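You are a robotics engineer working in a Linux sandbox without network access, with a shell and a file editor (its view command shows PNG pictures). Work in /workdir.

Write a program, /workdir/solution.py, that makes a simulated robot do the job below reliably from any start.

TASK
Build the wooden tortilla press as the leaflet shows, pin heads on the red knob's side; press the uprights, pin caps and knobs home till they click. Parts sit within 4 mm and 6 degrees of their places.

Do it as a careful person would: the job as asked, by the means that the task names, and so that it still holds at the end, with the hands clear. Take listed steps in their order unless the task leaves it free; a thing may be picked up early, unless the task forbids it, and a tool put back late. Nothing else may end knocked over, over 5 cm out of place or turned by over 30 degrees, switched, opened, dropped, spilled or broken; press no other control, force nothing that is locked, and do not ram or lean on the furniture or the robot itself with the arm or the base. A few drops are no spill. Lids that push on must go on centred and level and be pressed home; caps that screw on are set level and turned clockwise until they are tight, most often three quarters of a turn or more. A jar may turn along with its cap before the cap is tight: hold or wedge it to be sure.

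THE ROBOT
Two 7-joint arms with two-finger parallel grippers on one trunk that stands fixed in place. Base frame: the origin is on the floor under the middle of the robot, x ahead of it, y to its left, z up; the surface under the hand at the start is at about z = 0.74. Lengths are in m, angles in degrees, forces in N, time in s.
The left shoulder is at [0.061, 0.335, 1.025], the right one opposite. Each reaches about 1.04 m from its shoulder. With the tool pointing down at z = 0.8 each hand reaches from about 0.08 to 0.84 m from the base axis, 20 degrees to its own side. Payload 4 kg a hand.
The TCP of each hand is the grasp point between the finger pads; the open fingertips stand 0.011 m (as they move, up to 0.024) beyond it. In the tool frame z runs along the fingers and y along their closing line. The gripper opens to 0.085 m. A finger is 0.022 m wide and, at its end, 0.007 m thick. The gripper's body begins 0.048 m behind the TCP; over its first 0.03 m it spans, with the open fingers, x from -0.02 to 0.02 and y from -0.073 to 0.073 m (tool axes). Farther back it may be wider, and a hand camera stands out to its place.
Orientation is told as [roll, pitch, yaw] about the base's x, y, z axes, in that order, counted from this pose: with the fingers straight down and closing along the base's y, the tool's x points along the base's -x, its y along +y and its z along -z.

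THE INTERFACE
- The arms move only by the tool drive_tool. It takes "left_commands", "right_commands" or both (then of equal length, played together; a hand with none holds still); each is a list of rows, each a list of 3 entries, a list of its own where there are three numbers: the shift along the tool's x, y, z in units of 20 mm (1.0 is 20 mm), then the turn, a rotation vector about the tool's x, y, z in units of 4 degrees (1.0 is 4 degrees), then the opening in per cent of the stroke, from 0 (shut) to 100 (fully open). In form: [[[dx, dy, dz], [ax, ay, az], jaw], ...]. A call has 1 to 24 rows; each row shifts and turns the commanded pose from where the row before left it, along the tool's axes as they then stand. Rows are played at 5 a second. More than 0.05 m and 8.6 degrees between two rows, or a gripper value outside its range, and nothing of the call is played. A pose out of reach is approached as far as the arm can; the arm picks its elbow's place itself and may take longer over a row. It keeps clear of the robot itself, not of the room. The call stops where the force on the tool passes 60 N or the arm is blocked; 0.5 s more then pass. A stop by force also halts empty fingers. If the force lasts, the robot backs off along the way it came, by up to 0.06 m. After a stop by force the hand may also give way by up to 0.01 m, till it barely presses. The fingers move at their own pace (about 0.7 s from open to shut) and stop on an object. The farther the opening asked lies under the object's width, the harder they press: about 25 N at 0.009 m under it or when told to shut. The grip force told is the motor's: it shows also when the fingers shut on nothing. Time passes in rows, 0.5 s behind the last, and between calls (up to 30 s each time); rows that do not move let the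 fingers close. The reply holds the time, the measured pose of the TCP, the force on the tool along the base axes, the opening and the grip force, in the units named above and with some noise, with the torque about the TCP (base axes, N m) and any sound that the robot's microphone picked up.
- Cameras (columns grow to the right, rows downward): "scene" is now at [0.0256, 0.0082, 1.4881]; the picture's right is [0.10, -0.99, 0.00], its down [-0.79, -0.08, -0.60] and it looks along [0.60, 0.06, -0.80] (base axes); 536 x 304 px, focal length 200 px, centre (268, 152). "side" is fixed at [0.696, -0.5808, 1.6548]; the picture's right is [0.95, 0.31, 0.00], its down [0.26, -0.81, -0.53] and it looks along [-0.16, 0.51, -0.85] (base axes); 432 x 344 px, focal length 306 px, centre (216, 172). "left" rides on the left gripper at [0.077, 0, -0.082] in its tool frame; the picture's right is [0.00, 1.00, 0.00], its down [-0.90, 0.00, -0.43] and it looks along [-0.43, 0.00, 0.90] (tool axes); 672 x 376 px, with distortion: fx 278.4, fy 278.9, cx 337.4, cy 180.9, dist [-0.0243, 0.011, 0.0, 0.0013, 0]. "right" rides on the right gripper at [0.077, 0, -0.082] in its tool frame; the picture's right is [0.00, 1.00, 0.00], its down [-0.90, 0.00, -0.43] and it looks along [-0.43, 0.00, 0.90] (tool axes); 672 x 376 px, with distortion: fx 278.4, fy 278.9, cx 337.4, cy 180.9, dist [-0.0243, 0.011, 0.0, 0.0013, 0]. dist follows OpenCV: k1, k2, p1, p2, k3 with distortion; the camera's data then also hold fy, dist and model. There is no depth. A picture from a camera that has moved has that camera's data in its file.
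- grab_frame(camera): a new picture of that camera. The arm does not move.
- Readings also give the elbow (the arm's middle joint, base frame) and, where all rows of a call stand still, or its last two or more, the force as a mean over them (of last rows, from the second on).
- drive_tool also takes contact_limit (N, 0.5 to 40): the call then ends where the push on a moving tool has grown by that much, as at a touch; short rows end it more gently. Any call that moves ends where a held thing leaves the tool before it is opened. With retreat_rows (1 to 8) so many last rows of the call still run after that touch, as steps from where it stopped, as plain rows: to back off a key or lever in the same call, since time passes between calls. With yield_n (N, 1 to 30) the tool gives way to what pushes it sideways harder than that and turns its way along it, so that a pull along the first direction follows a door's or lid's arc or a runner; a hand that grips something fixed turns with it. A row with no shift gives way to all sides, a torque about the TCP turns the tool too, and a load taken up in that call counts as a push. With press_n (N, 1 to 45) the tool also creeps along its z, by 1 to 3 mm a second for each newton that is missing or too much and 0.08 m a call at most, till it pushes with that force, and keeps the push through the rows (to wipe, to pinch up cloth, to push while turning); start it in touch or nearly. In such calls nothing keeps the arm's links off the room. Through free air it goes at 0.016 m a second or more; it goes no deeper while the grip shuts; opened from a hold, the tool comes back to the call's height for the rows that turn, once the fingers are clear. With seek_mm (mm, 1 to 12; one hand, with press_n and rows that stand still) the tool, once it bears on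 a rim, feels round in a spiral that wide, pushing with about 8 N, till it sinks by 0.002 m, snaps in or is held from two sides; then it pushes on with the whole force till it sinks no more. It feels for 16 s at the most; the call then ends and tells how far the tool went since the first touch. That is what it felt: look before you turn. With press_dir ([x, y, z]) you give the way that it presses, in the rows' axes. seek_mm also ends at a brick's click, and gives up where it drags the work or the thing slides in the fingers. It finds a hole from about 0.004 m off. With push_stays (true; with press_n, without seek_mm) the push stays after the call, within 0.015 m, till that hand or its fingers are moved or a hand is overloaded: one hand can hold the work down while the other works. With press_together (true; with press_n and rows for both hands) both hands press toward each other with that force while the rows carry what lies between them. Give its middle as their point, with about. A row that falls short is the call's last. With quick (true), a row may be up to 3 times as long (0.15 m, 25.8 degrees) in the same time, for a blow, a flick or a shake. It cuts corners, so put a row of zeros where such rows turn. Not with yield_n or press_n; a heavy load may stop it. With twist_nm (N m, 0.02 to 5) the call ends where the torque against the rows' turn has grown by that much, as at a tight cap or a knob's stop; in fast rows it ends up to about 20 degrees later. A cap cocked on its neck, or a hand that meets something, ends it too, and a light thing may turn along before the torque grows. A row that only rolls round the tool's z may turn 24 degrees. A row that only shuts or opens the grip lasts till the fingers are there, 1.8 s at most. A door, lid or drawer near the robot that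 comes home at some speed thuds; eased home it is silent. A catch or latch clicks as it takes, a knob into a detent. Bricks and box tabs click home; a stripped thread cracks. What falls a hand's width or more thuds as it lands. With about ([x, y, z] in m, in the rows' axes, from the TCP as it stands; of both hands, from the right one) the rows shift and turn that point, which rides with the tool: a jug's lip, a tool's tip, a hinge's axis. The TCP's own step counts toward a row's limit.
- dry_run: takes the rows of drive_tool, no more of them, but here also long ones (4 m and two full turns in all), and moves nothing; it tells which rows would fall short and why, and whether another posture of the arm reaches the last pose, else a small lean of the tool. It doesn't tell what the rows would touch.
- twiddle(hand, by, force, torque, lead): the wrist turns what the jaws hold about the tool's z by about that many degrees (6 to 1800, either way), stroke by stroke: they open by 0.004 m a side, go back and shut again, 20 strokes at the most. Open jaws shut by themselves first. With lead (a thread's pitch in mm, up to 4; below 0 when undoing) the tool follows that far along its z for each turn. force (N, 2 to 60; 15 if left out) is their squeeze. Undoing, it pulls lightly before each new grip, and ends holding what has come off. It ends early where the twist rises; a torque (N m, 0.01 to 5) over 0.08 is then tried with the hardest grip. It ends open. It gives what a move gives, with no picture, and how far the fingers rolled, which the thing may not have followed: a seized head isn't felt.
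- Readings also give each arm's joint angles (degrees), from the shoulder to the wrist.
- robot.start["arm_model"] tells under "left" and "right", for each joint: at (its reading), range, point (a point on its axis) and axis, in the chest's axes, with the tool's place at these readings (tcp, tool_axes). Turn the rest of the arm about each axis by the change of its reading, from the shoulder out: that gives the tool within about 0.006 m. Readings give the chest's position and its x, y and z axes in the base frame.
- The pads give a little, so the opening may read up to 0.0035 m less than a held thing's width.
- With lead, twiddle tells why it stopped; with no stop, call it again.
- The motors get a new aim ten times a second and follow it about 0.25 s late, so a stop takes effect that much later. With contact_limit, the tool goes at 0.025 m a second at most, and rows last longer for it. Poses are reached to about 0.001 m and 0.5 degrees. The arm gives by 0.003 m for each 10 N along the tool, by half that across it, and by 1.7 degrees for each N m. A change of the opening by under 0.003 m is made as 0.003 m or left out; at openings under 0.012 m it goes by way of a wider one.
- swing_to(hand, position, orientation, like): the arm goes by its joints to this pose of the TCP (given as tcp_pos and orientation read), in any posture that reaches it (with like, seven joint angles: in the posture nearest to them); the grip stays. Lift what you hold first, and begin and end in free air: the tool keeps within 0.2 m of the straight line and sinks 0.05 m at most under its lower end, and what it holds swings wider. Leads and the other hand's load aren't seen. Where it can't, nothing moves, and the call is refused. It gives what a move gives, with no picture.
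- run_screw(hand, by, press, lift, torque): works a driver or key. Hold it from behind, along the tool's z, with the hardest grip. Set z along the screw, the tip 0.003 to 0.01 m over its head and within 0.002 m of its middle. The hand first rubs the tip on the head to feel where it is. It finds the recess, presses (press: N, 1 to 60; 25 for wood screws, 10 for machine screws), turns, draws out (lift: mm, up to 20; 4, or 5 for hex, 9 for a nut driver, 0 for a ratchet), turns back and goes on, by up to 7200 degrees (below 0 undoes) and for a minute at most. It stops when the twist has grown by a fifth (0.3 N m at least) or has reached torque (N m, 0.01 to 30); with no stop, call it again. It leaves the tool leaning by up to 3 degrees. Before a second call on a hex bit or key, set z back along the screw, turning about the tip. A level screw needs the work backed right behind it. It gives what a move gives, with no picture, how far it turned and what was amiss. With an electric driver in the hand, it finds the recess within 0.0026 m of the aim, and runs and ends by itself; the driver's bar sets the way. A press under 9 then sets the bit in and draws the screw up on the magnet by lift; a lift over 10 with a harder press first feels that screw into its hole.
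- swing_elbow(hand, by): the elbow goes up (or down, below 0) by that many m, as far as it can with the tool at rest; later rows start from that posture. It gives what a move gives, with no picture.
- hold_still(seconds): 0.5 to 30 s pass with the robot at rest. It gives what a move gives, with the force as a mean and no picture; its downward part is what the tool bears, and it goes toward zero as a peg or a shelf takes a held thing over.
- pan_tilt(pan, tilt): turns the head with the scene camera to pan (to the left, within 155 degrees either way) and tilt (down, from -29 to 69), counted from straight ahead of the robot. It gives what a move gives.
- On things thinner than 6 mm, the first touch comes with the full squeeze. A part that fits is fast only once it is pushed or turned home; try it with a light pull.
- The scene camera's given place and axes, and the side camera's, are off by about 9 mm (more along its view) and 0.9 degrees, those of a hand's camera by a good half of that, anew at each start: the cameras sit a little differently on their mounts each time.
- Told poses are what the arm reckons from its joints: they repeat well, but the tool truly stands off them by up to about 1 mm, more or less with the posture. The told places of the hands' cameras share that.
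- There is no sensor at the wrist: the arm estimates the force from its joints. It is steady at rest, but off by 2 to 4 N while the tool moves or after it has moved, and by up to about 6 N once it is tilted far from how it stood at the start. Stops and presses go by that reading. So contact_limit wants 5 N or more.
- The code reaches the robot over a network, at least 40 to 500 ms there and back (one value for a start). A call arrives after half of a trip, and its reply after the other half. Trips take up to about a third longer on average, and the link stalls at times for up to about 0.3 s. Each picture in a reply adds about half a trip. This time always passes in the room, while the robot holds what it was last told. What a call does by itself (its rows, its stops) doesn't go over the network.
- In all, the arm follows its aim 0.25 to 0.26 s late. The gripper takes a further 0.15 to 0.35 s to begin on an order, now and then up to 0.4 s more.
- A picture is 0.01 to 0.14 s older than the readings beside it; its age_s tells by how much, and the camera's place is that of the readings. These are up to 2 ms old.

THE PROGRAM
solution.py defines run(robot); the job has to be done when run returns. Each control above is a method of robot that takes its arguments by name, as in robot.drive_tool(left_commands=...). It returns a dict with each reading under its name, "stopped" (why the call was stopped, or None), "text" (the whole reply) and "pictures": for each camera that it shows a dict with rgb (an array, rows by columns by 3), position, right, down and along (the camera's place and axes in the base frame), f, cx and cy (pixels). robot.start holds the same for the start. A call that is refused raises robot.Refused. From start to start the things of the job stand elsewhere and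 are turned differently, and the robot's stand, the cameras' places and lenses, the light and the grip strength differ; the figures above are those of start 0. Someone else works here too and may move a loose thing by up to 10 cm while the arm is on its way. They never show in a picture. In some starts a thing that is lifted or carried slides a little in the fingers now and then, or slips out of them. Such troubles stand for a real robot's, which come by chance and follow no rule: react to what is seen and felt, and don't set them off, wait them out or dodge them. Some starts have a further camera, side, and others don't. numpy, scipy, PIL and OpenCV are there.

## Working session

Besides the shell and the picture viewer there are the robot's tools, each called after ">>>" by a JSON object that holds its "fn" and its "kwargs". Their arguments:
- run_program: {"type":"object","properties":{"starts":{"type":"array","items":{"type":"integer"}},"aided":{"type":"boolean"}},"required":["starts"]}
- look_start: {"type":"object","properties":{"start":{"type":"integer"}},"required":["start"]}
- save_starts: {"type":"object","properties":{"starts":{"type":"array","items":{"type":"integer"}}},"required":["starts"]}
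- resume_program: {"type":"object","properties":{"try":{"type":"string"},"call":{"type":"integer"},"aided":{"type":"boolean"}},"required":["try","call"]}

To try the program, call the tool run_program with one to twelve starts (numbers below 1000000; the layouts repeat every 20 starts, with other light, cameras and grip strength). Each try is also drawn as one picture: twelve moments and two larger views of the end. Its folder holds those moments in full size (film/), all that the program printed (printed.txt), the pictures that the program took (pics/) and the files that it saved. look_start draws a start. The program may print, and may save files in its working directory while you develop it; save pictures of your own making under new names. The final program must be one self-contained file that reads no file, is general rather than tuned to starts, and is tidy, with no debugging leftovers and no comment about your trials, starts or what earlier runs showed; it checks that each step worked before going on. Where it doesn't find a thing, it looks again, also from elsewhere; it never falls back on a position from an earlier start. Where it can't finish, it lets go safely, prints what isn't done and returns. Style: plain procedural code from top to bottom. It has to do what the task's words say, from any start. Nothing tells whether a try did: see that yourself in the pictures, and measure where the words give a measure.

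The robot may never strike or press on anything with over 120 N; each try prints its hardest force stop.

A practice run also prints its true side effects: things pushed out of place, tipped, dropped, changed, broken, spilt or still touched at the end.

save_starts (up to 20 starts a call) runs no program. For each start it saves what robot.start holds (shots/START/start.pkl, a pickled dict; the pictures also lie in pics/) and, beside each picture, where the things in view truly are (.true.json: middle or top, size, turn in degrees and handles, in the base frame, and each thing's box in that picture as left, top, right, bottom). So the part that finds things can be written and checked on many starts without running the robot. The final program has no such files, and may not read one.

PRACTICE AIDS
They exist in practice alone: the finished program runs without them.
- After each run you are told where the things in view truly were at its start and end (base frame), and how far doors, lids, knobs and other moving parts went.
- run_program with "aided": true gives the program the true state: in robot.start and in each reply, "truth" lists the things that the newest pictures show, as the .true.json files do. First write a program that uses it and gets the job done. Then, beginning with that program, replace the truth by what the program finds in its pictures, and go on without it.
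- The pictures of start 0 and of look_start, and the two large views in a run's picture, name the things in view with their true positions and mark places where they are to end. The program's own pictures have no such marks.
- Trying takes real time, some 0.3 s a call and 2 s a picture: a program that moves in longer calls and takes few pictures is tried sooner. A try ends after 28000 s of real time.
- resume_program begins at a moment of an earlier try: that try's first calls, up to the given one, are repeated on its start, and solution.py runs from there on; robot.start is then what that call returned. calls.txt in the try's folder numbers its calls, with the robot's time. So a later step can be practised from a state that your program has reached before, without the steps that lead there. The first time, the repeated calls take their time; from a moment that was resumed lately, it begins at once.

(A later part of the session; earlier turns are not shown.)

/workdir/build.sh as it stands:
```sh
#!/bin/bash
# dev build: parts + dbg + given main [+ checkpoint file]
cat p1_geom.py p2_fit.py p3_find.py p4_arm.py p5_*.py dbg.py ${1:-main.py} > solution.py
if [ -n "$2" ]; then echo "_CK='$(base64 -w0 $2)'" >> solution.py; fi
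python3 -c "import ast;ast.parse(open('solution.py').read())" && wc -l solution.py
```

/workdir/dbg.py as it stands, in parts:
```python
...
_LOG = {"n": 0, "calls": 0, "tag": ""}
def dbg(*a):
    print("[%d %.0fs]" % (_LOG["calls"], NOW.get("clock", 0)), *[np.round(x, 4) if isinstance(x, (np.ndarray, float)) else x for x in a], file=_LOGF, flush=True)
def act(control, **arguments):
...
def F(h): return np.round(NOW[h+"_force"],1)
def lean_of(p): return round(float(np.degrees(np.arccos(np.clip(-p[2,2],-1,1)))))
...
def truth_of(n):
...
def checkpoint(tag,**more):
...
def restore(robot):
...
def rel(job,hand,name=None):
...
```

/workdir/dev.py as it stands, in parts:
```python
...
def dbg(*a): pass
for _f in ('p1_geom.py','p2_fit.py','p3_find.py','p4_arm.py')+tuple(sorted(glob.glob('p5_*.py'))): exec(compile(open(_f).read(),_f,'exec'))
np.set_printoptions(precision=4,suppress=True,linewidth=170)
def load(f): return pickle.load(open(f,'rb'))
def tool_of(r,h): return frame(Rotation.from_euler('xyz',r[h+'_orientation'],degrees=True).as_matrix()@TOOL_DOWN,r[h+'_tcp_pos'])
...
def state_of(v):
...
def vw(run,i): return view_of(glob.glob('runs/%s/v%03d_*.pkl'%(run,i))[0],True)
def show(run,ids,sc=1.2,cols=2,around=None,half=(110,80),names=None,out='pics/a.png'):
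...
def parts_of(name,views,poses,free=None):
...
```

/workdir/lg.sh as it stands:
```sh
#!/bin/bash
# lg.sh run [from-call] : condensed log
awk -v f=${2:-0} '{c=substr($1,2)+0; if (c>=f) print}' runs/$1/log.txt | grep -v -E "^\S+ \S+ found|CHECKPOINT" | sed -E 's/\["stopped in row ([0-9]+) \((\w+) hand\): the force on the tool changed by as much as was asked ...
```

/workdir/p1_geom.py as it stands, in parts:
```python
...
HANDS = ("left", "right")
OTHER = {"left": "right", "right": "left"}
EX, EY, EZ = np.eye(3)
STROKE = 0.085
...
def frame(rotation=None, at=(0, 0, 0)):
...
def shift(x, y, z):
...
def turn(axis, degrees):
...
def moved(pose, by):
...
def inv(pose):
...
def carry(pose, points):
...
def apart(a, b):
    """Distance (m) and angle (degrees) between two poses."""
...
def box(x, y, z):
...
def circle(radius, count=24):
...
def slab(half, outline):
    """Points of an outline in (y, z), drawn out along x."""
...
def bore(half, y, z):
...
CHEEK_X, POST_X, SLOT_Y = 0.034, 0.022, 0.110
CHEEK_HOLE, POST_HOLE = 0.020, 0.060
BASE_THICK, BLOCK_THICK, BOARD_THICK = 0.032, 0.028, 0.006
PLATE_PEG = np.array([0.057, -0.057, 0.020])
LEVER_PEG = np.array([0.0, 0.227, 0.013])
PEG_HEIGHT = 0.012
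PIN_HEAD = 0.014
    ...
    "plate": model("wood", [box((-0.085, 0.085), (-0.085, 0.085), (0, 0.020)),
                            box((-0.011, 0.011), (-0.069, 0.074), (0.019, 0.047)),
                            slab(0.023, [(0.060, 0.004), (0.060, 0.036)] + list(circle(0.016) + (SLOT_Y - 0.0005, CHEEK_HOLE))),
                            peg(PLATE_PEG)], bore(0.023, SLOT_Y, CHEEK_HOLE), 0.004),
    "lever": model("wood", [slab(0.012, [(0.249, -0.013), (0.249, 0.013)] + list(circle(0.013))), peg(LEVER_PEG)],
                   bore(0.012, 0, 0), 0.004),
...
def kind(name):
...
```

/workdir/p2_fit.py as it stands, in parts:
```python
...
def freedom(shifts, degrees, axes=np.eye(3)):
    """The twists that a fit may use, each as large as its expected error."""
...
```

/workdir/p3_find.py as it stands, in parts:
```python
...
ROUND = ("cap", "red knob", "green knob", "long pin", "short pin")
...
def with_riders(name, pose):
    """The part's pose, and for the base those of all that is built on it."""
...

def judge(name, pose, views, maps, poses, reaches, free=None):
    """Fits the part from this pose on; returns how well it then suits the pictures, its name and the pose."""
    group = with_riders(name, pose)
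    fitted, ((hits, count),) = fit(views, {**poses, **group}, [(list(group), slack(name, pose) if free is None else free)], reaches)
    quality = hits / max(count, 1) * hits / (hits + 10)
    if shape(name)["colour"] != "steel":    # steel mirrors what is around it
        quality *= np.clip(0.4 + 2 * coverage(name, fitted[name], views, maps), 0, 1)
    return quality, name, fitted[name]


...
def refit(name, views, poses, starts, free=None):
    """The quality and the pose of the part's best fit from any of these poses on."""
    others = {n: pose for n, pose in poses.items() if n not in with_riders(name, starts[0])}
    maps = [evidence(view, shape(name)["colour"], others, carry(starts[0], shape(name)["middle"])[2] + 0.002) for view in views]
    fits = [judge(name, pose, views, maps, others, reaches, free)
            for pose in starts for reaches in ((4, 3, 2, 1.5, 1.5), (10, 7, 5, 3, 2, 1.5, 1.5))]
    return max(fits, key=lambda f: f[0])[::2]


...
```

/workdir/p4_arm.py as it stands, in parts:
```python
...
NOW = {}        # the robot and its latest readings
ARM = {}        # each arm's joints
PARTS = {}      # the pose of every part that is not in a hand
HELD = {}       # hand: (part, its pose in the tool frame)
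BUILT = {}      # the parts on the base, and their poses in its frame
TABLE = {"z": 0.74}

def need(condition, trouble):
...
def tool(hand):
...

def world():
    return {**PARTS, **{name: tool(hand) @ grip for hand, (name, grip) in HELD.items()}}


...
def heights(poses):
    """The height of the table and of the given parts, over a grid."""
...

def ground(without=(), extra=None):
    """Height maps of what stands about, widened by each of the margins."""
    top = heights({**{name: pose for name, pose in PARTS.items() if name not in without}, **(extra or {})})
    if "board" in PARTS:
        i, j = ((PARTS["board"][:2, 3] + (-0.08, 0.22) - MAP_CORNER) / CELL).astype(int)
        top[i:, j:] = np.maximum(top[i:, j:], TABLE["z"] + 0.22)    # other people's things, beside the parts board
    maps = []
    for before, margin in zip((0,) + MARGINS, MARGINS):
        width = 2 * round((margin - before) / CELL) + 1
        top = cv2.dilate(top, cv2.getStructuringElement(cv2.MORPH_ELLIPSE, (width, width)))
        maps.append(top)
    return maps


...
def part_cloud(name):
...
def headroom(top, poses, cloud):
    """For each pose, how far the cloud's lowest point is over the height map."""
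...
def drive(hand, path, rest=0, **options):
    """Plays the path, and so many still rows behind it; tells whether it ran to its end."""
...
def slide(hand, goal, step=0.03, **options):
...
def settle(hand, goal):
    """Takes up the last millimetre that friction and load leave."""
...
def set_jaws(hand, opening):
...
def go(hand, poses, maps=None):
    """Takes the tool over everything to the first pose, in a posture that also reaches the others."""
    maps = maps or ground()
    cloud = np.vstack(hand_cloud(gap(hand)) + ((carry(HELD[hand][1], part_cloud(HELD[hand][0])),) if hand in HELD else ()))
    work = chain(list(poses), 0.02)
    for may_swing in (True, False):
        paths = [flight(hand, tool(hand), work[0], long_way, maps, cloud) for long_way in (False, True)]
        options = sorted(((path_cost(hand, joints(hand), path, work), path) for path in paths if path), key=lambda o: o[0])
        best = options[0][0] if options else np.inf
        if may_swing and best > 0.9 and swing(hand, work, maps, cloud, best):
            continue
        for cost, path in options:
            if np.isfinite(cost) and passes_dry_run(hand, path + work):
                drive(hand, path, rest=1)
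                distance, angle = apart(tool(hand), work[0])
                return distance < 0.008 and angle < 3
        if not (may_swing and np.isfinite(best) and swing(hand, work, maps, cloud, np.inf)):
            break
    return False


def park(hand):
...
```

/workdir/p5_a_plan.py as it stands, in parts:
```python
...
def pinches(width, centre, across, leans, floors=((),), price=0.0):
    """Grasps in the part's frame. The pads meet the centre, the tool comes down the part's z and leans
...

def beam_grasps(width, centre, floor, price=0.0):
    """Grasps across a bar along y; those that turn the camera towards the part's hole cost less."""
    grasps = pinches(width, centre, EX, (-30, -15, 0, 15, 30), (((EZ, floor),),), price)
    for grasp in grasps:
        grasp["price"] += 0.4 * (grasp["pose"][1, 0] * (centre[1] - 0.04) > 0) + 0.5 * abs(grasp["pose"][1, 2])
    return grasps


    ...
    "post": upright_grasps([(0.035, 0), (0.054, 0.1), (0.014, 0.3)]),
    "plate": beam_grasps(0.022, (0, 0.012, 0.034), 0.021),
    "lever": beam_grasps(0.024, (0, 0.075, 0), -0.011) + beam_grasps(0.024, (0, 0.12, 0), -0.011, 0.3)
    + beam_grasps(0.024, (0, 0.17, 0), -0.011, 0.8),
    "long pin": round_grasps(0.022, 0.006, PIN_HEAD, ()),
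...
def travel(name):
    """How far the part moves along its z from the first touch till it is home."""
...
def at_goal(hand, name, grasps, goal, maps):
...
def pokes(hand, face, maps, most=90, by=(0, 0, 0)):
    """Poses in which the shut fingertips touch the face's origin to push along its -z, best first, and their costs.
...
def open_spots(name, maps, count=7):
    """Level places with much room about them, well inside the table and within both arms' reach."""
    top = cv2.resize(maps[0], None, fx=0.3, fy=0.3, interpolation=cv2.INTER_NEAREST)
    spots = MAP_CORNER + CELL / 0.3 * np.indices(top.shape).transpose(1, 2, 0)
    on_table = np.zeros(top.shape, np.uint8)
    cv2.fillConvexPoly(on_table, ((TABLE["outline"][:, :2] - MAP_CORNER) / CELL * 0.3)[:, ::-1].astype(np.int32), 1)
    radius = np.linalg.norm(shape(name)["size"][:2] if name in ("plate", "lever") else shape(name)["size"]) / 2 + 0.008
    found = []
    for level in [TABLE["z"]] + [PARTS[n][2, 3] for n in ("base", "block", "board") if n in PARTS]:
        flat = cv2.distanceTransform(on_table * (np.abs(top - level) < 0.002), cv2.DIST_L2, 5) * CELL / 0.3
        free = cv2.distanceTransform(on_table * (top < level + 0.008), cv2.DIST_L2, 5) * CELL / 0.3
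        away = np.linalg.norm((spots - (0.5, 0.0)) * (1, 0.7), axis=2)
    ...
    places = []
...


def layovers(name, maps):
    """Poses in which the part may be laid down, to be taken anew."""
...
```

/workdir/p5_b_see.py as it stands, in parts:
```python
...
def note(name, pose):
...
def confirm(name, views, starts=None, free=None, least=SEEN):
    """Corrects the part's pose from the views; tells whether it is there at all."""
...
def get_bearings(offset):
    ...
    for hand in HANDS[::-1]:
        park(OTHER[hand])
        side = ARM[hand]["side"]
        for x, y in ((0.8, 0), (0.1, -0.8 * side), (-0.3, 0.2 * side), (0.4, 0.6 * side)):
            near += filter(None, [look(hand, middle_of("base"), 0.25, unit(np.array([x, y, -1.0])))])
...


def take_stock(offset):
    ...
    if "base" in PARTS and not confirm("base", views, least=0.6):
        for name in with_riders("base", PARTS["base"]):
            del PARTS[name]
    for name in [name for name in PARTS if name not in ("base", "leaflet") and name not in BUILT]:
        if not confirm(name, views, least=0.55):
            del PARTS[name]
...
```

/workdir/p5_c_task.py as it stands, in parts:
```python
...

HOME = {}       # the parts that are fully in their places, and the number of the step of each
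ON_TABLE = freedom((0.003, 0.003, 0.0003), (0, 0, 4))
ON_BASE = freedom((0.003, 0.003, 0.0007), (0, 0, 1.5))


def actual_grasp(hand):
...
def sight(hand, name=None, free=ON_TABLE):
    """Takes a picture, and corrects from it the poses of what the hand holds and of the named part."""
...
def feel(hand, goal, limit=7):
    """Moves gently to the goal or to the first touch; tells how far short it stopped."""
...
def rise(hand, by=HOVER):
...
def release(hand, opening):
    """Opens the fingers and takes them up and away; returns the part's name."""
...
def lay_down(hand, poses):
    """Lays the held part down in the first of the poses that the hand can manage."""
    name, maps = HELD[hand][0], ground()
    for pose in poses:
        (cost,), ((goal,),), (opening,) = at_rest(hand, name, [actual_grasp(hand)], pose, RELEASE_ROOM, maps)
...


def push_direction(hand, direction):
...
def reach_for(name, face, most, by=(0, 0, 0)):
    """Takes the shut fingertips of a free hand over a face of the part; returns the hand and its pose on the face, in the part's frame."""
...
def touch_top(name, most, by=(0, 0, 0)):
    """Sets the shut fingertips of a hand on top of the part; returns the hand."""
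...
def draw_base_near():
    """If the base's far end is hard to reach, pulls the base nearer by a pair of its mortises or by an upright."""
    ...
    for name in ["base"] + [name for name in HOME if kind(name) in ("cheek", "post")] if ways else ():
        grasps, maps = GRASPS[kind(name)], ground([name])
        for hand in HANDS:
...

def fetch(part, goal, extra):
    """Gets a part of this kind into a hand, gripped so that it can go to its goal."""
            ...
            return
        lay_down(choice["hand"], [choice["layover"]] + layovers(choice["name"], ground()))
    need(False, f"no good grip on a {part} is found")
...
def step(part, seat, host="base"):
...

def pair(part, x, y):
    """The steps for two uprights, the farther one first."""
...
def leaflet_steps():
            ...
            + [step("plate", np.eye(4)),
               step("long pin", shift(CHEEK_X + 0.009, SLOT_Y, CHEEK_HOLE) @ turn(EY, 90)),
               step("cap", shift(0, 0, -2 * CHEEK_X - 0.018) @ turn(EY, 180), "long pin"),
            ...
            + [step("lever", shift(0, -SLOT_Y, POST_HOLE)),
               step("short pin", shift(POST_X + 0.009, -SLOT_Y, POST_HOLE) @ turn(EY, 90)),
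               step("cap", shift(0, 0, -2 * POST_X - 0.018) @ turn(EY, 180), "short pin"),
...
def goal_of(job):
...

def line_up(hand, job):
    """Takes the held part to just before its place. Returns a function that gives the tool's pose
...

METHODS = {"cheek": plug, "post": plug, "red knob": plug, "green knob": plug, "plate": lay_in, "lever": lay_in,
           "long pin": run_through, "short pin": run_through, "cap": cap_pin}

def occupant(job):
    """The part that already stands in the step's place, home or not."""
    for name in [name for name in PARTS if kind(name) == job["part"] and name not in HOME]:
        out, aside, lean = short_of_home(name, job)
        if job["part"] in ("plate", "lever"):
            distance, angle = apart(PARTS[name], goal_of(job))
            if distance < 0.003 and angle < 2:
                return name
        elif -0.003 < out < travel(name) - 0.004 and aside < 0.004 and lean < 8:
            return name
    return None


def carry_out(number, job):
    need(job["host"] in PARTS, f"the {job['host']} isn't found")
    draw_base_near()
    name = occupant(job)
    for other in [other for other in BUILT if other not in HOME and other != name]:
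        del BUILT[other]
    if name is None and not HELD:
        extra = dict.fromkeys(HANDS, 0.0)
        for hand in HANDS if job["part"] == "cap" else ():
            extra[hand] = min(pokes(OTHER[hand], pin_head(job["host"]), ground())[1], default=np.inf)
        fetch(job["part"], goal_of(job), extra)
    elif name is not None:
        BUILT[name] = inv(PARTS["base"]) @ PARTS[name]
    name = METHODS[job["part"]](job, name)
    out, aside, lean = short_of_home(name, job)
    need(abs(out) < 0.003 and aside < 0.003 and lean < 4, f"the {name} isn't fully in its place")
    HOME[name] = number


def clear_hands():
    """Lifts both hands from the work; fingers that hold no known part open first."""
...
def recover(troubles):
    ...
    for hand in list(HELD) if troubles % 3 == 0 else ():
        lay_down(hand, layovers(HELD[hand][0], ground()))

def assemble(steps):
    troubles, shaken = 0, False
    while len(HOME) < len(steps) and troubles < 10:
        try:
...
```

```bash
cd /workdir && ls runs/012_start0 | head -30; ls runs/012_start*/ck*; ./lg.sh 012_start0 0 170 | grep -v "found\|confirm" | head -90
```

```text
calls.txt
ck0071.pkl
ck0128.pkl
ck0196.pkl
ck0234.pkl
ck0272.pkl
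ck0287.pkl
ck0334.pkl
ck0358.pkl
ck0408.pkl
ck0432.pkl
ck0482.pkl
ck0506.pkl
film
film.png
log.txt
pics
printed.txt
solution.py
v000_left.pkl
v001_left.pkl
v002_left.pkl
v003_right.pkl
v004_right.pkl
v005_right.pkl
v006_right.pkl
v007_right.pkl
v008_right.pkl
v009_right.pkl
v010_left.pkl
runs/012_start0/ck0071.pkl
runs/012_start0/ck0128.pkl
runs/012_start0/ck0196.pkl
runs/012_start0/ck0234.pkl
runs/012_start0/ck0272.pkl
runs/012_start0/ck0287.pkl
runs/012_start0/ck0334.pkl
runs/012_start0/ck0358.pkl
runs/012_start0/ck0408.pkl
runs/012_start0/ck0432.pkl
runs/012_start0/ck0482.pkl
runs/012_start0/ck0506.pkl
runs/012_start15/ck0068.pkl
runs/012_start15/ck0109.pkl
runs/012_start15/ck0165.pkl
runs/012_start15/ck0205.pkl
runs/012_start15/ck0250.pkl
runs/012_start15/ck0270.pkl
runs/012_start15/ck0306.pkl
runs/012_start15/ck0326.pkl
runs/012_start15/ck0362.pkl
runs/012_start15/ck0382.pkl
runs/012_start3/ck0071.pkl
runs/012_start3/ck0109.pkl
runs/012_start3/ck0179.pkl
runs/012_start3/ck0218.pkl
runs/012_start3/ck0256.pkl
runs/012_start3/ck0296.pkl
runs/012_start3/ck0334.pkl
runs/012_start3/ck0372.pkl
runs/012_start3/ck0411.pkl
runs/012_start3/ck0449.pkl
runs/012_start3/ck0487.pkl
[21 44s] swing_to {'hand': 'right'} []
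[51 114s] swing_to {'hand': 'right'} []
[55 130s] swing_to {'hand': 'left'} []
[71 153s] STEP 0 cheek
[71 153s] take base left cost 0.0006 lean 0 0 open 0.035 False
[76 187s] sight 14 base err [-0.1 -0.5 0.2] tilt 0/0 
[84 201s] shut 0.0312 24.9 [-0.2 -1. 0.2]
[85 205s] pulled [-0.0736 0. 0. ] [-0.0732 0.0002 0. ] [3.2 1.7 1.6]
[90 212s] take cheek 2 right cost 0.2388 lean 60 30 open 0.05 False
[98 231s] sight 16 cheek 2 err [0.6 -0.5 -0.1] tilt 90/90 
[104 242s] shut 0.036 24.8 [-0.3 0.3 -1.3]
[107 245s] grip cheek 2 0.7605 [-0.3 0.1 -0.2] [0. 0.2 0. ]
[107 245s] sight 17 cheek 2 err [-0.3 0.2 -0.7] tilt 89/90
[107 245s] line up cheek 2 0.0006 0.044
[109 256s] swing_to {'hand': 'right'} []
[116 266s] grip cheek 2 0.6165 [0.2 0. -0.2] [0. -0.2 -0. ]
[116 266s] sight 18 base err [-0.4 -0.4 -0.1] tilt 0/0 cheek 2 err [0.3 -0.1 -0.4] tilt 0/0
[120 271s] grip cheek 2 0.6654 [0. 0. -0.1] [0. 0. -0.]
[120 271s] sight 19 base err [-0.3 -0.4 -0.3] tilt 0/0 cheek 2 err [0.6 0. 0.3] tilt 0/0
[122 276s] felt [0.2 0.1 1.6] [0.2 -0.4] [-1.8 -2.3 6.7]
[123 278s] {'press_n': 36} ['heard: snap']
[123 278s] pressed home [-1.4 2. -1.5] [1.8 -0.3] [-8.6 -6.2 36.1]
[128 286s] sight 20 base err [0.6 -0.8 -0.1] tilt 0/0 
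[128 286s] sits cheek 2 [-0. 0. -0.] [0. -0.]
[128 286s] STEP 1 cheek
[128 286s] take cheek 1 left cost 0.4051 lean 52 38 open 0.05 False
[136 304s] sight 21 cheek 1 err [-0.6 -0.2 0. ] tilt 90/90 
[143 317s] shut 0.036 25.4 [-0.5 -0.4 0.2]
[146 320s] grip cheek 1 0.7057 [-0.4 0.1 0.8] [-0. -0.2 0. ]
[146 320s] sight 22 cheek 1 err [0.1 -0.6 -0.9] tilt 89/90
[146 320s] line up cheek 1 0.0023 0.044
[153 333s] grip cheek 1 0.3414 [0.1 0. 0. ] [0. 0.2 -0. ]
[153 333s] grip again cheek 1 0.3914 [0.1 0. 0. ] [0. 0.2 -0. ]
[153 333s] sight 23 base err [0.3 0.6 -0.3] tilt 0/0 cheek 1 err [-0.3 -0.6 -0.2] tilt 0/1
[157 338s] grip cheek 1 0.322 [-0.2 0. 0.2] [-0. -0.1 0. ]
[157 338s] grip again cheek 1 0.372 [-0.2 0. 0.2] [-0. -0.1 0. ]
[157 338s] sight 24 base err [0.4 0. -0.2] tilt 0/0 cheek 1 err [0.6 -1.1 0.8] tilt 0/0
[161 347s] felt [0.2 -0.1 1.6] [-0.2 -0.3] [-0.7 -1.3 4.4]
[162 349s] {'press_n': 36} ['heard: snap']
[162 349s] pressed home [0.8 -0.2 -2. ] [-1.5 -0.2] [-9.2 2.8 36.6]
[167 357s] sight 25 base err [0. 0.7 -0. ] tilt 0/0 
[167 357s] TROUBLE the cheek 1 isn't in its place
[196 401s] STEP 1 cheek
[202 422s] poke cheek 1 left 0 0.0006
[204 423s] TROUBLE the cheek 1 isn't where it was
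[234 470s] STEP 1 cheek
[240 491s] poke cheek 1 left 0 0.0006
[242 492s] TROUBLE the cheek 1 isn't where it was
[272 540s] STEP 1 cheek
[278 561s] poke cheek 1 left 0 0.0006
[280 562s] sight 46 cheek 1 err [0.5 -0.3 -0. ] tilt 0/0 
[282 566s] {'contact_limit': 5} [touch 3]
[287 574s] sight 47 base err [-0.6 0.5 -0. ] tilt 0/0 
[287 574s] sits cheek 1 [0. 0. -0.2] [0. -0.]
[287 574s] STEP 2 plate
[287 574s] take plate left cost 0.0027 lean 0 0 open 0.036 False
[292 584s] sight 48 plate err [-0.4 -0.1 0.3] tilt 0/0 
[298 596s] shut 0.024 24.6 [-0.5 -1.3 -0.1]
[301 599s] grip plate 0.59 [-0.5 -0.1 0.3] [-0. 0.1 -0. ]
[301 599s] grip again plate 0.64 [-0.5 -0.1 0.3] [-0. 0.1 -0. ]
[301 599s] sight 49 plate err [-0. 0.7 -0.4] tilt 0/0
[301 599s] line up plate 0.0006 0.03
[308 611s] grip plate 0.5701 [-0.2 0. 0. ] [0.1 0.1 0. ]
[308 611s] grip again plate 0.6201 [-0.2 0. 0. ] [0.1 0.1 0. ]
[308 611s] TROUBLE the base isn't where it was
[314 632s] swing_to {'hand': 'right'} []
[334 658s] STEP 2 plate
[334 658s] line up plate 0.0006 0.03
[334 658s] TROUBLE the left arm can't get to the place of the plate
[358 694s] STEP 2 plate
[358 694s] line up plate 0.0006 0.03
[358 694s] TROUBLE the left arm can't get to the place of the plate
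[380 734s] swing_to {'hand': 'right'} []
[384 740s] TROUBLE there is no place to lay the plate down
[408 776s] STEP 2 plate
[408 776s] line up plate 0.0006 0.03
[408 776s] TROUBLE the left arm can't get to the place of the plate
[432 813s] STEP 2 plate
[432 813s] line up plate 0.0006 0.03
[432 813s] TROUBLE the left arm can't get to the place of the plate
[454 850s] swing_to {'hand': 'right'} []
[458 857s] TROUBLE there is no place to lay the plate down
[482 892s] STEP 2 plate
[482 892s] line up plate 0.0006 0.03
[482 892s] TROUBLE the left arm can't get to the place of the plate
[506 928s] STEP 2 plate
[506 928s] line up plate 0.0006 0.03
[506 928s] TROUBLE the left arm can't get to the place of the plate
[528 966s] swing_to {'hand': 'right'} []
[532 972s] TROUBLE there is no place to lay the plate down
```

```bash
cd /workdir && python3 - <<'E'
from dev import *
show('012_start0',[23,25,50,48],sc=1.3,cols=2)
E
```

```text
(no output)
```

View /workdir/pics/a.png

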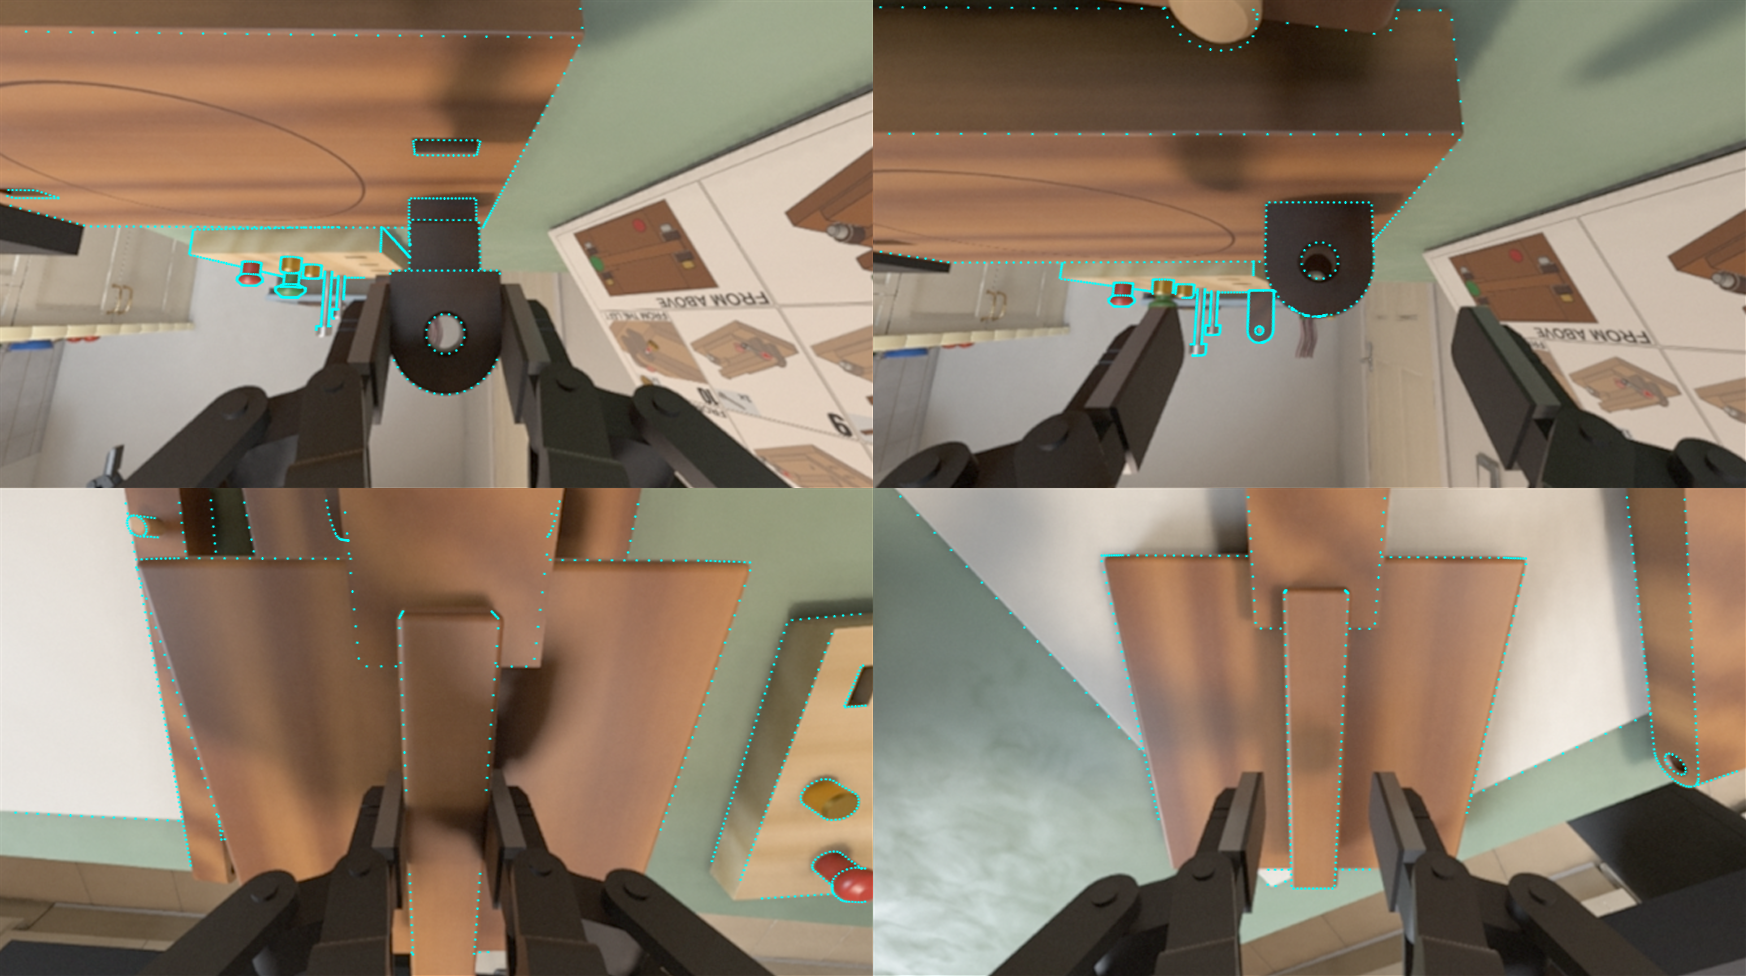

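```bash
cd /workdir && python3 - <<'E'
import re
s=open('p1_geom.py').read()
s=s.replace("PLATE_PEG = np.array([0.057, -0.057, 0.020])","PLATE_PEG = np.array([0.057, -0.0575, 0.020])")
s=s.replace("LEVER_PEG = np.array([0.0, 0.227, 0.013])","LEVER_PEG = np.array([0.0, 0.228, 0.013])")
s=s.replace("box((-0.011, 0.011), (-0.069, 0.074), (0.019, 0.047))","box((-0.012, 0.012), (-0.070, 0.074), (0.019, 0.047))")
s=s.replace("slab(0.023, [(0.060, 0.004), (0.060, 0.036)] + list(circle(0.016) + (SLOT_Y - 0.0005, CHEEK_HOLE))),","slab(0.024, [(0.0665, 0.004), (0.0665, 0.036)] + list(circle(0.016) + (SLOT_Y, CHEEK_HOLE))),")
s=s.replace("bore(0.023, SLOT_Y, CHEEK_HOLE)","bore(0.024, SLOT_Y, CHEEK_HOLE)")
s=s.replace("[(0.249, -0.013), (0.249, 0.013)]","[(0.250, -0.013), (0.250, 0.013)]")
open('p1_geom.py','w').write(s)
E
grep -n "confirm base" runs/012_start0/log.txt | sed -n 1,30p | cut -c1-100 | tail -12
python3 - <<'E'
import os; os.chdir('/workdir')
from dev import *
v=vw('012_start0',50); W=state_of(v); print(v['d']['r']['left_force'], v['d']['r']['left_ft_torque'], v['d']['r']['left_orientation'])
print(parts_of('base',[v],W,ON_BASE)[0]); print(inv(W['base'])@W['plate'])
print(parts_of('plate',[v],W,ON_BASE)[0])
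ARM0=load('shots/0/start.pkl')['arm_model']['left']; print(ARM0['range'])
E
```

```text
129:[272 540s] confirm base 0.9599 [0.2 0. ]
148:[287 574s] confirm base 0.9061 [0.1 0.2]
164:[308 611s] confirm base 0.4333 [0.3 0.1]
167:[334 658s] confirm base 0.952 [0.3 0.2]
183:[358 694s] confirm base 0.9541 [0.1 0. ]
200:[384 740s] confirm base 0.9637 [0.2 0. ]
213:[408 776s] confirm base 0.9492 [0.1 0. ]
229:[432 813s] confirm base 0.9638 [0.2 0. ]
246:[458 857s] confirm base 0.9649 [0.1 0. ]
259:[482 892s] confirm base 0.9489 [0. 0.]
275:[506 928s] confirm base 0.9616 [0. 0.]
292:[532 972s] confirm base 0.9719 [0.1 0. ]
[0.3, 0.1, -6.0] [0.09, 0.09, 0.02] [-0.3, 0.1, -173.2]
hits 23/29 cov 0.77
[[ 1.      0.0018  0.0045  0.    ]
 [-0.0018  1.     -0.0045  0.0002]
 [-0.0045  0.0045  1.      0.0634]
 [ 0.      0.      0.      1.    ]]
hits 132/173 cov 0.28
[[-175.0, 175.0], [-126.0, 126.0], [-175.0, 175.0], [2.0, 145.0], [-175.0, 175.0], [-117.0, 117.0], [-175.0, 175.0]]
```

```bash
cd /workdir && python3 - <<'E'
def sub(f,a,b,n=1):
    s=open(f).read(); assert s.count(a)>=1,(f,a); open(f,'w').write(s.replace(a,b) if n==0 else s.replace(a,b,n))
# lenient colour factor for refits
sub('p3_find.py','''def judge(name, pose, views, maps, poses, reaches, free=None):
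    """Fits the part from this pose on; returns how well it then suits the pictures, its name and the pose."""''','''def judge(name, pose, views, maps, poses, reaches, free=None, trust=0.4):
    """Fits the part from this pose on; returns how well it then suits the pictures, its name and the pose.
    The trust is what its edges count for where its colour says nothing either way."""''')
sub('p3_find.py','np.clip(0.4 + 2 * coverage','np.clip(trust + 2 * coverage')
sub('p3_find.py','judge(name, pose, views, maps, others, reaches, free)','judge(name, pose, views, maps, others, reaches, free, 0.8)')
# ground with loads
sub('p4_arm.py','''def ground(without=(), extra=None):
    """Height maps of what stands about, widened by each of the margins."""
    top = heights({**{name: pose for name, pose in PARTS.items() if name not in without}, **(extra or {})})''','''def ground(without=None):
    """Height maps of all parts but one, widened by each of the margins."""
    top = heights({name: pose for name, pose in world().items() if name != without})''')
sub('p4_arm.py','''def world():''','''def load(hand):
    return HELD[hand][0] if hand in HELD else None


def world():''')
sub('p4_arm.py','maps = maps or ground()','maps = maps or ground(load(hand))')
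sub('p5_a_plan.py','ground([name])','ground(name)',0)
sub('p5_c_task.py','ground([name])','ground(name)',0)
sub('p5_a_plan.py','for n in ("base", "block", "board") if n in PARTS]:','for n in ("block", "board") if n in PARTS]:')
sub('p5_a_plan.py','''def beam_grasps(width, centre, floor, price=0.0):
    """Grasps across a bar along y; those that turn the camera towards the part's hole cost less."""
    grasps = pinches(width, centre, EX, (-30, -15, 0, 15, 30), (((EZ, floor),),), price)
    for grasp in grasps:
        grasp["price"] += 0.4 * (grasp["pose"][1, 0] * (centre[1] - 0.04) > 0) + 0.5 * abs(grasp["pose"][1, 2])
    return grasps''','''def beam_grasps(centre, floor, hole_side, price=0.0):
    """Grasps across a bar along y; those that turn the camera towards the part's hole cost less."""
    grasps = pinches(0.024, centre, EX, (-30, -15, 0, 15, 30), (((EZ, floor),),), price)
    for grasp in grasps:
        grasp["price"] += 0.8 * (grasp["pose"][1, 0] * hole_side < 0) + 0.5 * abs(grasp["pose"][1, 2])
    return grasps''')
sub('p5_a_plan.py','''    "plate": beam_grasps(0.022, (0, 0.012, 0.034), 0.021),
    "lever": beam_grasps(0.024, (0, 0.075, 0), -0.011) + beam_grasps(0.024, (0, 0.12, 0), -0.011, 0.3)
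    + beam_grasps(0.024, (0, 0.17, 0), -0.011, 0.8),''','''    "plate": beam_grasps((0, 0.022, 0.034), 0.021, 1),
    "lever": [grasp for y, price in ((0.075, 0), (0.12, 0.3), (0.17, 0.8)) for grasp in beam_grasps((0, y, 0), -0.011, -1, price)],''')
sub('dev.py','def load(f): return pickle.load(open(f,\'rb\'))','def ld(f): return pickle.load(open(f,\'rb\'))')
import re
for f in ['dev.py','t7.py','t12.py','t10.py','t13.py','dims.py']:
    s=open(f).read(); s=re.sub(r'(?<![\.\w])load\(','ld(',s); open(f,'w').write(s)

sub('p5_c_task.py','''    name, maps = HELD[hand][0], ground()
    for pose in poses:''','''    park(OTHER[hand])
    name, maps = load(hand), ground(load(hand))
    for pose in poses:''')
sub('p5_c_task.py','layovers(choice["name"], ground()))','layovers(choice["name"], ground(choice["name"])))')
sub('p5_c_task.py','layovers(HELD[hand][0], ground()))','layovers(load(hand), ground(load(hand))))')
s=open('p5_c_task.py').read()
a=s.index('def line_up(hand, job):'); b=s.index('METHODS =')
s=s[:a]+'''def bring(job):
    """Takes the held part over its place. Returns the hand, and notes in the job the part's turn about its axis,
    how far short of home the fingers must stop, and their opening for letting go."""
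    hand, = HELD
    park(OTHER[hand])
    name, maps = load(hand), ground(load(hand))
    (cost,), ((waiting, inmost),), (opening,) = at_goal(hand, name, [actual_grasp(hand)], goal_of(job), maps)
    dbg("bring", name, cost, opening, lean_of(waiting))
    need(np.isfinite(cost), f"the {name} can't go to its place in this grip")
    off = inv(goal_of(job)) @ inmost @ HELD[hand][1]
    job.update(spin=frame(off[:3, :3]), short=off[2, 3], opening=opening)
    hover = moved(waiting, 0.025 * EZ)
    vantages = [hover]
    if name == "plate":     # it hides the base from straight above
        vantages = [moved(hover, PARTS["base"][:3, :3] @ (x, 0.015, 0)) for x in (0.1, -0.1)]
        vantages = [moved(pose, EZ * max(0, 0.02 - headroom(maps[-1], pose[None] @ HELD[hand][1], part_cloud(name))[0]))
                    for pose in sorted(vantages, key=lambda pose: np.linalg.norm(pose[:3, 3] - ARM[hand]["shoulder"]))]
    need(any(go(hand, [pose, hover, waiting, inmost], maps) for pose in vantages),
         f"the {hand} arm can't get to the place of the {name}")
    return hand


def tool_for(hand, job, out):
    """The tool's pose when the held part stands so far out from its place."""
    return goal_of(job) @ shift(0, 0, out) @ job["spin"] @ inv(HELD[hand][1])


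def line_up(hand, job):
    """Sets the held part just before its place, by two pictures of both."""
    out = travel(load(hand))
    sight(hand, "base", ON_BASE)
    settle(hand, moved(tool_for(hand, job, out + 0.005), 0.02 * EZ))
    settle(hand, tool_for(hand, job, out + 0.005))
    view = sight(hand)
    need(confirm("base", [view], free=FINE, least=0.4), "the base isn't where it was")
    if job["host"] in ("plate", "lever"):
        confirm(job["host"], [view], free=freedom((0.001, 0.0003, 0.0003), (0, 0, 0.3), PARTS["base"][:3, :3]))
    settle(hand, tool_for(hand, job, out + 0.003))


def short_of_home(name, job):
    """How far the part stands out from its place, how far it is off to the side, and by how many degrees it is askew."""
    off = inv(goal_of(job)) @ world()[name]
    if name in ("plate", "lever"):
        hole = np.array([0, SLOT_Y, CHEEK_HOLE]) * (name == "plate")
        return off[2, 3], np.linalg.norm((carry(off, hole) - hole)[:2]), apart(off, np.eye(4))[1]
    return off[2, 3], np.linalg.norm(off[:2, 3]), np.degrees(np.arccos(min(off[2, 2], 1)))


def press(hand, direction, force, **options):
    drive(hand, [], rest=8, press_n=force, press_dir=push_direction(hand, direction), **options)


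def get_in(hand, job):
    """Slides the held part into its place as far as the fingers may go, feeling for the hole where it catches."""
    name, inward = load(hand), -goal_of(job)[:3, 2]
    for search_too in (False, True, True):
        feel(hand, tool_for(hand, job, job["short"] - 0.001))
        dbg("felt", rel(job, hand), F(hand))
        if short_of_home(name, job)[0] < job["short"] + 0.004:
            return
        press(hand, inward, 10, **({"seek_mm": 4} if search_too else {}))
        dbg("pressed", rel(job, hand), F(hand))
    if short_of_home(name, job)[0] > job["short"] + 0.004:
        slide(hand, moved(tool(hand), -inward * max(0.0, travel(name) + 0.005 - short_of_home(name, job)[0])), 0.01)
        need(False, f"the {name} doesn't go into its place")


def leave(hand, job):
    """Lets go of the part in its place, and looks how it sits there; returns its name."""
    name = release(hand, job["opening"])
    BUILT[name] = inv(PARTS["base"]) @ PARTS[name]
    look_over(hand, name, job)
    return name


def seated(name, job, out=0.0):
    """The part's pose when it is true to its place, but stands so far out."""
    off = inv(goal_of(job)) @ PARTS[name]
    yaw = np.degrees(np.arctan2(off[1, 0], off[0, 0]))
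    return goal_of(job) @ shift(0, 0, out) @ turn(EZ, yaw if kind(name) in ROUND else 180 * round(yaw / 180))


def look_over(hand, name, job):
    """Finds out from a picture how the part sits in its place."""
    set_jaws(hand, STROKE)
    left_at = PARTS[name]
    note(name, seated(name, job, max(short_of_home(name, job)[0], 0) * (name not in ("plate", "lever"))))
    view = sight(hand, "base", ON_BASE)
    free = freedom((0.002, 0.002, 0.0003 if name in ("plate", "lever") else 0.002), (0.3, 0.3, 1.5), PARTS[name][:3, :3])
    need(confirm(name, [view], [PARTS[name], left_at], free), f"the {name} isn't in its place")
    dbg("sits", name, rel(job, None, name), truth_of(name))


def plug(job, name):
    """An upright or a knob: set in its place and pressed till it clicks."""
    NOW["clicked"] = False
    if name is None:
        hand = bring(job)
        line_up(hand, job)
        get_in(hand, job)
        press(hand, -EZ, 36)
        dbg("pressed home", rel(job, hand), F(hand))
        name = leave(hand, job)
    if not NOW["clicked"]:
        hand = touch_top(name, 30)
        press(hand, -EZ, 44)
        rise(hand)
        note(name, seated(name, job))
        look_over(hand, name, job)
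    return name


def lay_in(job, name):
    """The plate or the lever: laid between its uprights, with its hole in line with theirs."""
    if name is None:
        hand = bring(job)
        line_up(hand, job)
        get_in(hand, job)
        name = leave(hand, job)
    return name


def pin_head(name):
    return PARTS[name] @ shift(0, 0, PIN_HEAD)


def push_pin(name, job):
    """Pushes the pin in up to its head with the shut fingertips of a free hand, and stays there; returns the hand."""
    hand, offset = reach_for(name, pin_head(name), 90)
    sight(hand, "base", ON_BASE)
    slide(hand, moved(PARTS[name] @ shift(0, 0, 0.015) @ offset, 0.01 * EZ))
    settle(hand, PARTS[name] @ shift(0, 0, 0.006) @ offset)
    feel(hand, seated(name, job, -0.001) @ offset)
    note(name, seated(name, job, (inv(goal_of(job)) @ tool(hand) @ inv(offset))[2, 3]))
    dbg("pushed", rel(job, None, name), F(hand))
    return hand


def leave_pin(hand, name):
    slide(hand, moved(tool(hand), 0.01 * PARTS[name][:3, 2]))
    rise(hand)


def run_through(job, name):
    """A pin: led through the holes, then pushed up to its head."""
    if name is None:
        hand = bring(job)
        line_up(hand, job)
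        checkpoint("pin lined up", job=job)
        get_in(hand, job)
        name = leave(hand, job)
    hand = push_pin(name, job)
    leave_pin(hand, name)
    look_over(hand, name, job)
    return name


def cap_pin(job, name):
    """A cap: pushed on the pin's end till it clicks, while the other hand backs the pin's head."""
    hand = bring(job)
    backing = push_pin(job["host"], PIN_STEPS[job["host"]])
    line_up(hand, job)
    checkpoint("backed", job=job)
    need(False, "stop")


'''+s[b:]
s=s.replace('''ON_BASE = freedom((0.003, 0.003, 0.0007), (0, 0, 1.5))
''','''ON_BASE = freedom((0.003, 0.003, 0.0007), (0, 0, 1.5))
FINE = freedom((0.001, 0.001, 0.0005), (0, 0, 0.3))
''')
s=s.replace('''def pair(part, x, y):''','''PIN_STEPS = {"long pin": step("long pin", shift(CHEEK_X + 0.009, SLOT_Y, CHEEK_HOLE) @ turn(EY, 90)),
             "short pin": step("short pin", shift(POST_X + 0.009, -SLOT_Y, POST_HOLE) @ turn(EY, 90))}


def pair(part, x, y):''')
s=s.replace('''               step("long pin", shift(CHEEK_X + 0.009, SLOT_Y, CHEEK_HOLE) @ turn(EY, 90)),''','''               PIN_STEPS["long pin"],''')
s=s.replace('''               step("short pin", shift(POST_X + 0.009, -SLOT_Y, POST_HOLE) @ turn(EY, 90)),''','''               PIN_STEPS["short pin"],''')
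a=s.index('def occupant(job):'); b=s.index('def clear_hands():')
s=s[:a]+'''def occupant(job):
    """The part that already stands in the step's place, home or not."""
    for name in [name for name in PARTS if kind(name) == job["part"] and name not in HOME]:
        out, aside, askew = short_of_home(name, job)
        if name in ("plate", "lever"):
            if abs(out) < 0.003 and aside < 0.0018 and askew < 2:
                return name
        elif -0.003 < out < travel(name) - 0.004 and aside < 0.004 and askew < 8:
            return name
    return None


def carry_out(number, job):
    need(job["host"] in PARTS, f"the {job['host']} isn't found")
    draw_base_near()
    name = occupant(job)
    for other in [other for other in BUILT if other not in HOME and other != name]:
        del BUILT[other]
    if name is None and not HELD:
        extra = dict.fromkeys(HANDS, 0.0)
        for hand in HANDS if job["part"] == "cap" else ():
            extra[hand] = min(pokes(OTHER[hand], pin_head(job["host"]), ground())[1], default=np.inf)
        fetch(job["part"], goal_of(job), extra)
    elif name is not None:
        BUILT[name] = inv(PARTS["base"]) @ PARTS[name]
    name = METHODS[job["part"]](job, name)
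    need(occupant(job) == name and short_of_home(name, job)[0] < 0.003, f"the {name} isn't fully in its place")
    if name not in ("plate", "lever"):
        note(name, seated(name, job))
    HOME[name] = number


'''+s[b:]
open('p5_c_task.py','w').write(s)
sub('p5_b_see.py','''        for name in with_riders("base", PARTS["base"]):
            del PARTS[name]''','''        for name in [name for name in BUILT if name not in HOME]:
            del BUILT[name]
        for name in with_riders("base", PARTS["base"]):
            del PARTS[name]''')
sub('p5_b_see.py','if not confirm(name, views, least=0.55):','if not confirm(name, views, least=0.4 if name == "board" else 0.55):')
sub('p5_c_task.py','HOME = {}       # the parts that are fully in their places, and the number of the step of each\n','')
sub('p4_arm.py','TABLE = {"z": 0.74}','HOME = {}       # the parts that are fully in their places, and the number of the step of each\nTABLE = {"z": 0.74}')
sub('dbg.py','''print("[%d %.0fs]" % (_LOG["calls"], NOW.get("clock", 0))''','''print("[%d %.0fs/%.0f]" % (_LOG["calls"], NOW.get("clock", 0), _time.process_time())''')
E
cat > mres.py <<'E'

def run(robot):
    more = restore(robot)
    assemble(leaflet_steps())
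E
grep -n "CHECKPOINT\|STEP" runs/012_start0/log.txt | head -14; sed -n 285,290p runs/012_start0/calls.txt | cut -c1-150; grep -n "STEP\|TROUBLE" runs/012_start15/log.txt runs/012_start3/log.txt | cut -c1-120 | head -30
```

```text
40:[71 153s] STEP 0 cheek
41:[71 153s] CHECKPOINT step
69:[128 286s] STEP 1 cheek
70:[128 286s] CHECKPOINT step
106:[196 401s] STEP 1 cheek
107:[196 401s] CHECKPOINT step
124:[234 470s] STEP 1 cheek
125:[234 470s] CHECKPOINT step
142:[272 540s] STEP 1 cheek
143:[272 540s] CHECKPOINT step
152:[287 574s] STEP 2 plate
153:[287 574s] CHECKPOINT step
179:[334 658s] STEP 2 plate
180:[334 658s] CHECKPOINT step
285 572.7 s drive_tool
286 573.8 s drive_tool
287 574.2 s grab_frame
288 575.5 s dry_run
289 581.0 s drive_tool
290 583.4 s drive_tool
runs/012_start15/log.txt:38:[68 125s] STEP 0 cheek
runs/012_start15/log.txt:60:[109 212s] STEP 1 cheek
runs/012_start15/log.txt:72:[134 246s] TROUBLE the cheek 1 isn't where it was
runs/012_start15/log.txt:87:[165 285s] STEP 1 cheek
runs/012_start15/log.txt:113:[205 355s] STEP 2 plate
runs/012_start15/log.txt:124:[230 391s] TROUBLE the base isn't where it was
runs/012_start15/log.txt:137:[250 416s] STEP 2 plate
runs/012_start15/log.txt:140:[250 416s] TROUBLE the left arm can't get to the place of the plate
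runs/012_start15/log.txt:154:[270 443s] STEP 2 plate
runs/012_start15/log.txt:157:[270 443s] TROUBLE the left arm can't get to the place of the plate
runs/012_start15/log.txt:171:[286 464s] TROUBLE there is no place to lay the plate down
runs/012_start15/log.txt:185:[306 492s] STEP 2 plate
runs/012_start15/log.txt:188:[306 492s] TROUBLE the left arm can't get to the place of the plate
runs/012_start15/log.txt:202:[326 521s] STEP 2 plate
runs/012_start15/log.txt:205:[326 521s] TROUBLE the left arm can't get to the place of the plate
runs/012_start15/log.txt:219:[342 544s] TROUBLE there is no place to lay the plate down
runs/012_start15/log.txt:233:[362 572s] STEP 2 plate
runs/012_start15/log.txt:236:[362 572s] TROUBLE the left arm can't get to the place of the plate
runs/012_start15/log.txt:250:[382 600s] STEP 2 plate
runs/012_start15/log.txt:253:[382 600s] TROUBLE the left arm can't get to the place of the plate
runs/012_start15/log.txt:267:[398 623s] TROUBLE there is no place to lay the plate down
runs/012_start3/log.txt:39:[71 151s] STEP 0 cheek
runs/012_start3/log.txt:62:[109 246s] STEP 1 cheek
runs/012_start3/log.txt:80:[148 315s] TROUBLE the cheek 1 isn't where it was
runs/012_start3/log.txt:95:[179 363s] STEP 1 cheek
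runs/012_start3/log.txt:99:[187 384s] TROUBLE the cheek 1 isn't where it was
runs/012_start3/log.txt:115:[218 435s] STEP 1 cheek
runs/012_start3/log.txt:120:[227 468s] TROUBLE the cheek 1 isn't where it was
runs/012_start3/log.txt:135:[256 513s] STEP 1 cheek
runs/012_start3/log.txt:140:[265 544s] TROUBLE the cheek 1 isn't where it was
```

```bash
cd /workdir && sed -i 's/troubles < 10:/troubles < int(globals().get("MAXT", 10)):/' p5_c_task.py && cat > mres.py <<'E'

MAXT = 2
def run(robot):
    more = restore(robot)
    assemble(leaflet_steps())
E
./build.sh mres.py runs/012_start0/ck0287.pkl
```

```text
1965 solution.py
```

>>> {"fn": "resume_program", "kwargs": {"try": "012_start0", "call": 287, "aided": true}}

```text
start 0: the program ran to its end; ended at 893 s after 180 calls; force stops 0; side effects: press long pin is still touched; press long pin cap is still touched; picture: runs/013_start0/film.png
truly, at the start (base frame, m): tortilla press base middle [0.629, -0.008, 0.756], turned -83.0 degrees; long pin middle [0.556, -0.373, 0.802], turned -78.0 degrees; short pin middle [0.568, -0.429, 0.79], turned -78.0 degrees; press plate middle [0.537, 0.31, 0.769], turned -119.0 degrees; press lever middle [0.529, 0.141, 0.765], turned -92.0 degrees; hinge cheek middle [0.722, -0.244, 0.749], turned -75.0 degrees; hinge cheek middle [0.674, -0.152, 0.749], turned 28.0 degrees; lever post middle [0.701, -0.397, 0.749], turned 95.0 degrees; lever post middle [0.641, -0.413, 0.798], turned -78.0 degrees; pin cap middle [0.544, -0.318, 0.776], turned -78.0 degrees; pin cap middle [0.532, -0.263, 0.776], turned -78.0 degrees; small red knob middle [0.475, -0.306, 0.782], turned -78.0 degrees; large green knob middle [0.497, -0.408, 0.786], turned -78.0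 degrees; socket block middle [0.555, -0.345, 0.754], turned -78.0 degrees; parts board middle [0.582, 0.278, 0.743], turned -87.0 degrees
truly, at the end (base frame, m): tortilla press base middle [0.558, -0.007, 0.756], turned -83.0 degrees; long pin middle [0.667, 0.006, 0.791], turned 7.0 degrees; short pin middle [0.568, -0.429, 0.79], turned -78.0 degrees; press plate middle [0.578, -0.005, 0.795], turned -83.0 degrees; press lever middle [0.529, 0.141, 0.765], turned -92.0 degrees; hinge cheek middle [0.671, -0.027, 0.782], turned -82.0 degrees; hinge cheek middle [0.662, 0.041, 0.782], turned 97.0 degrees; lever post middle [0.701, -0.397, 0.749], turned 95.0 degrees; lever post middle [0.641, -0.413, 0.798], turned -78.0 degrees; pin cap middle [0.656, 0.083, 0.79], turned 6.0 degrees; pin cap middle [0.532, -0.263, 0.776], turned -78.0 degrees; small red knob middle [0.475, -0.306, 0.782], turned -78.0 degrees; large green knob middle [0.497, -0.408, 0.786], turned -78.0 degrees; parts board middle [0.582, 0.278, 0.743], turned -87.0 degrees; leaflet middle [0.925, 0.009, 0.873], turned -96.0 degrees; socket block middle [0.555, -0.345, 0.754], turned -78.0 degrees
Trouble: the base isn't where it was
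Trouble: stop
```

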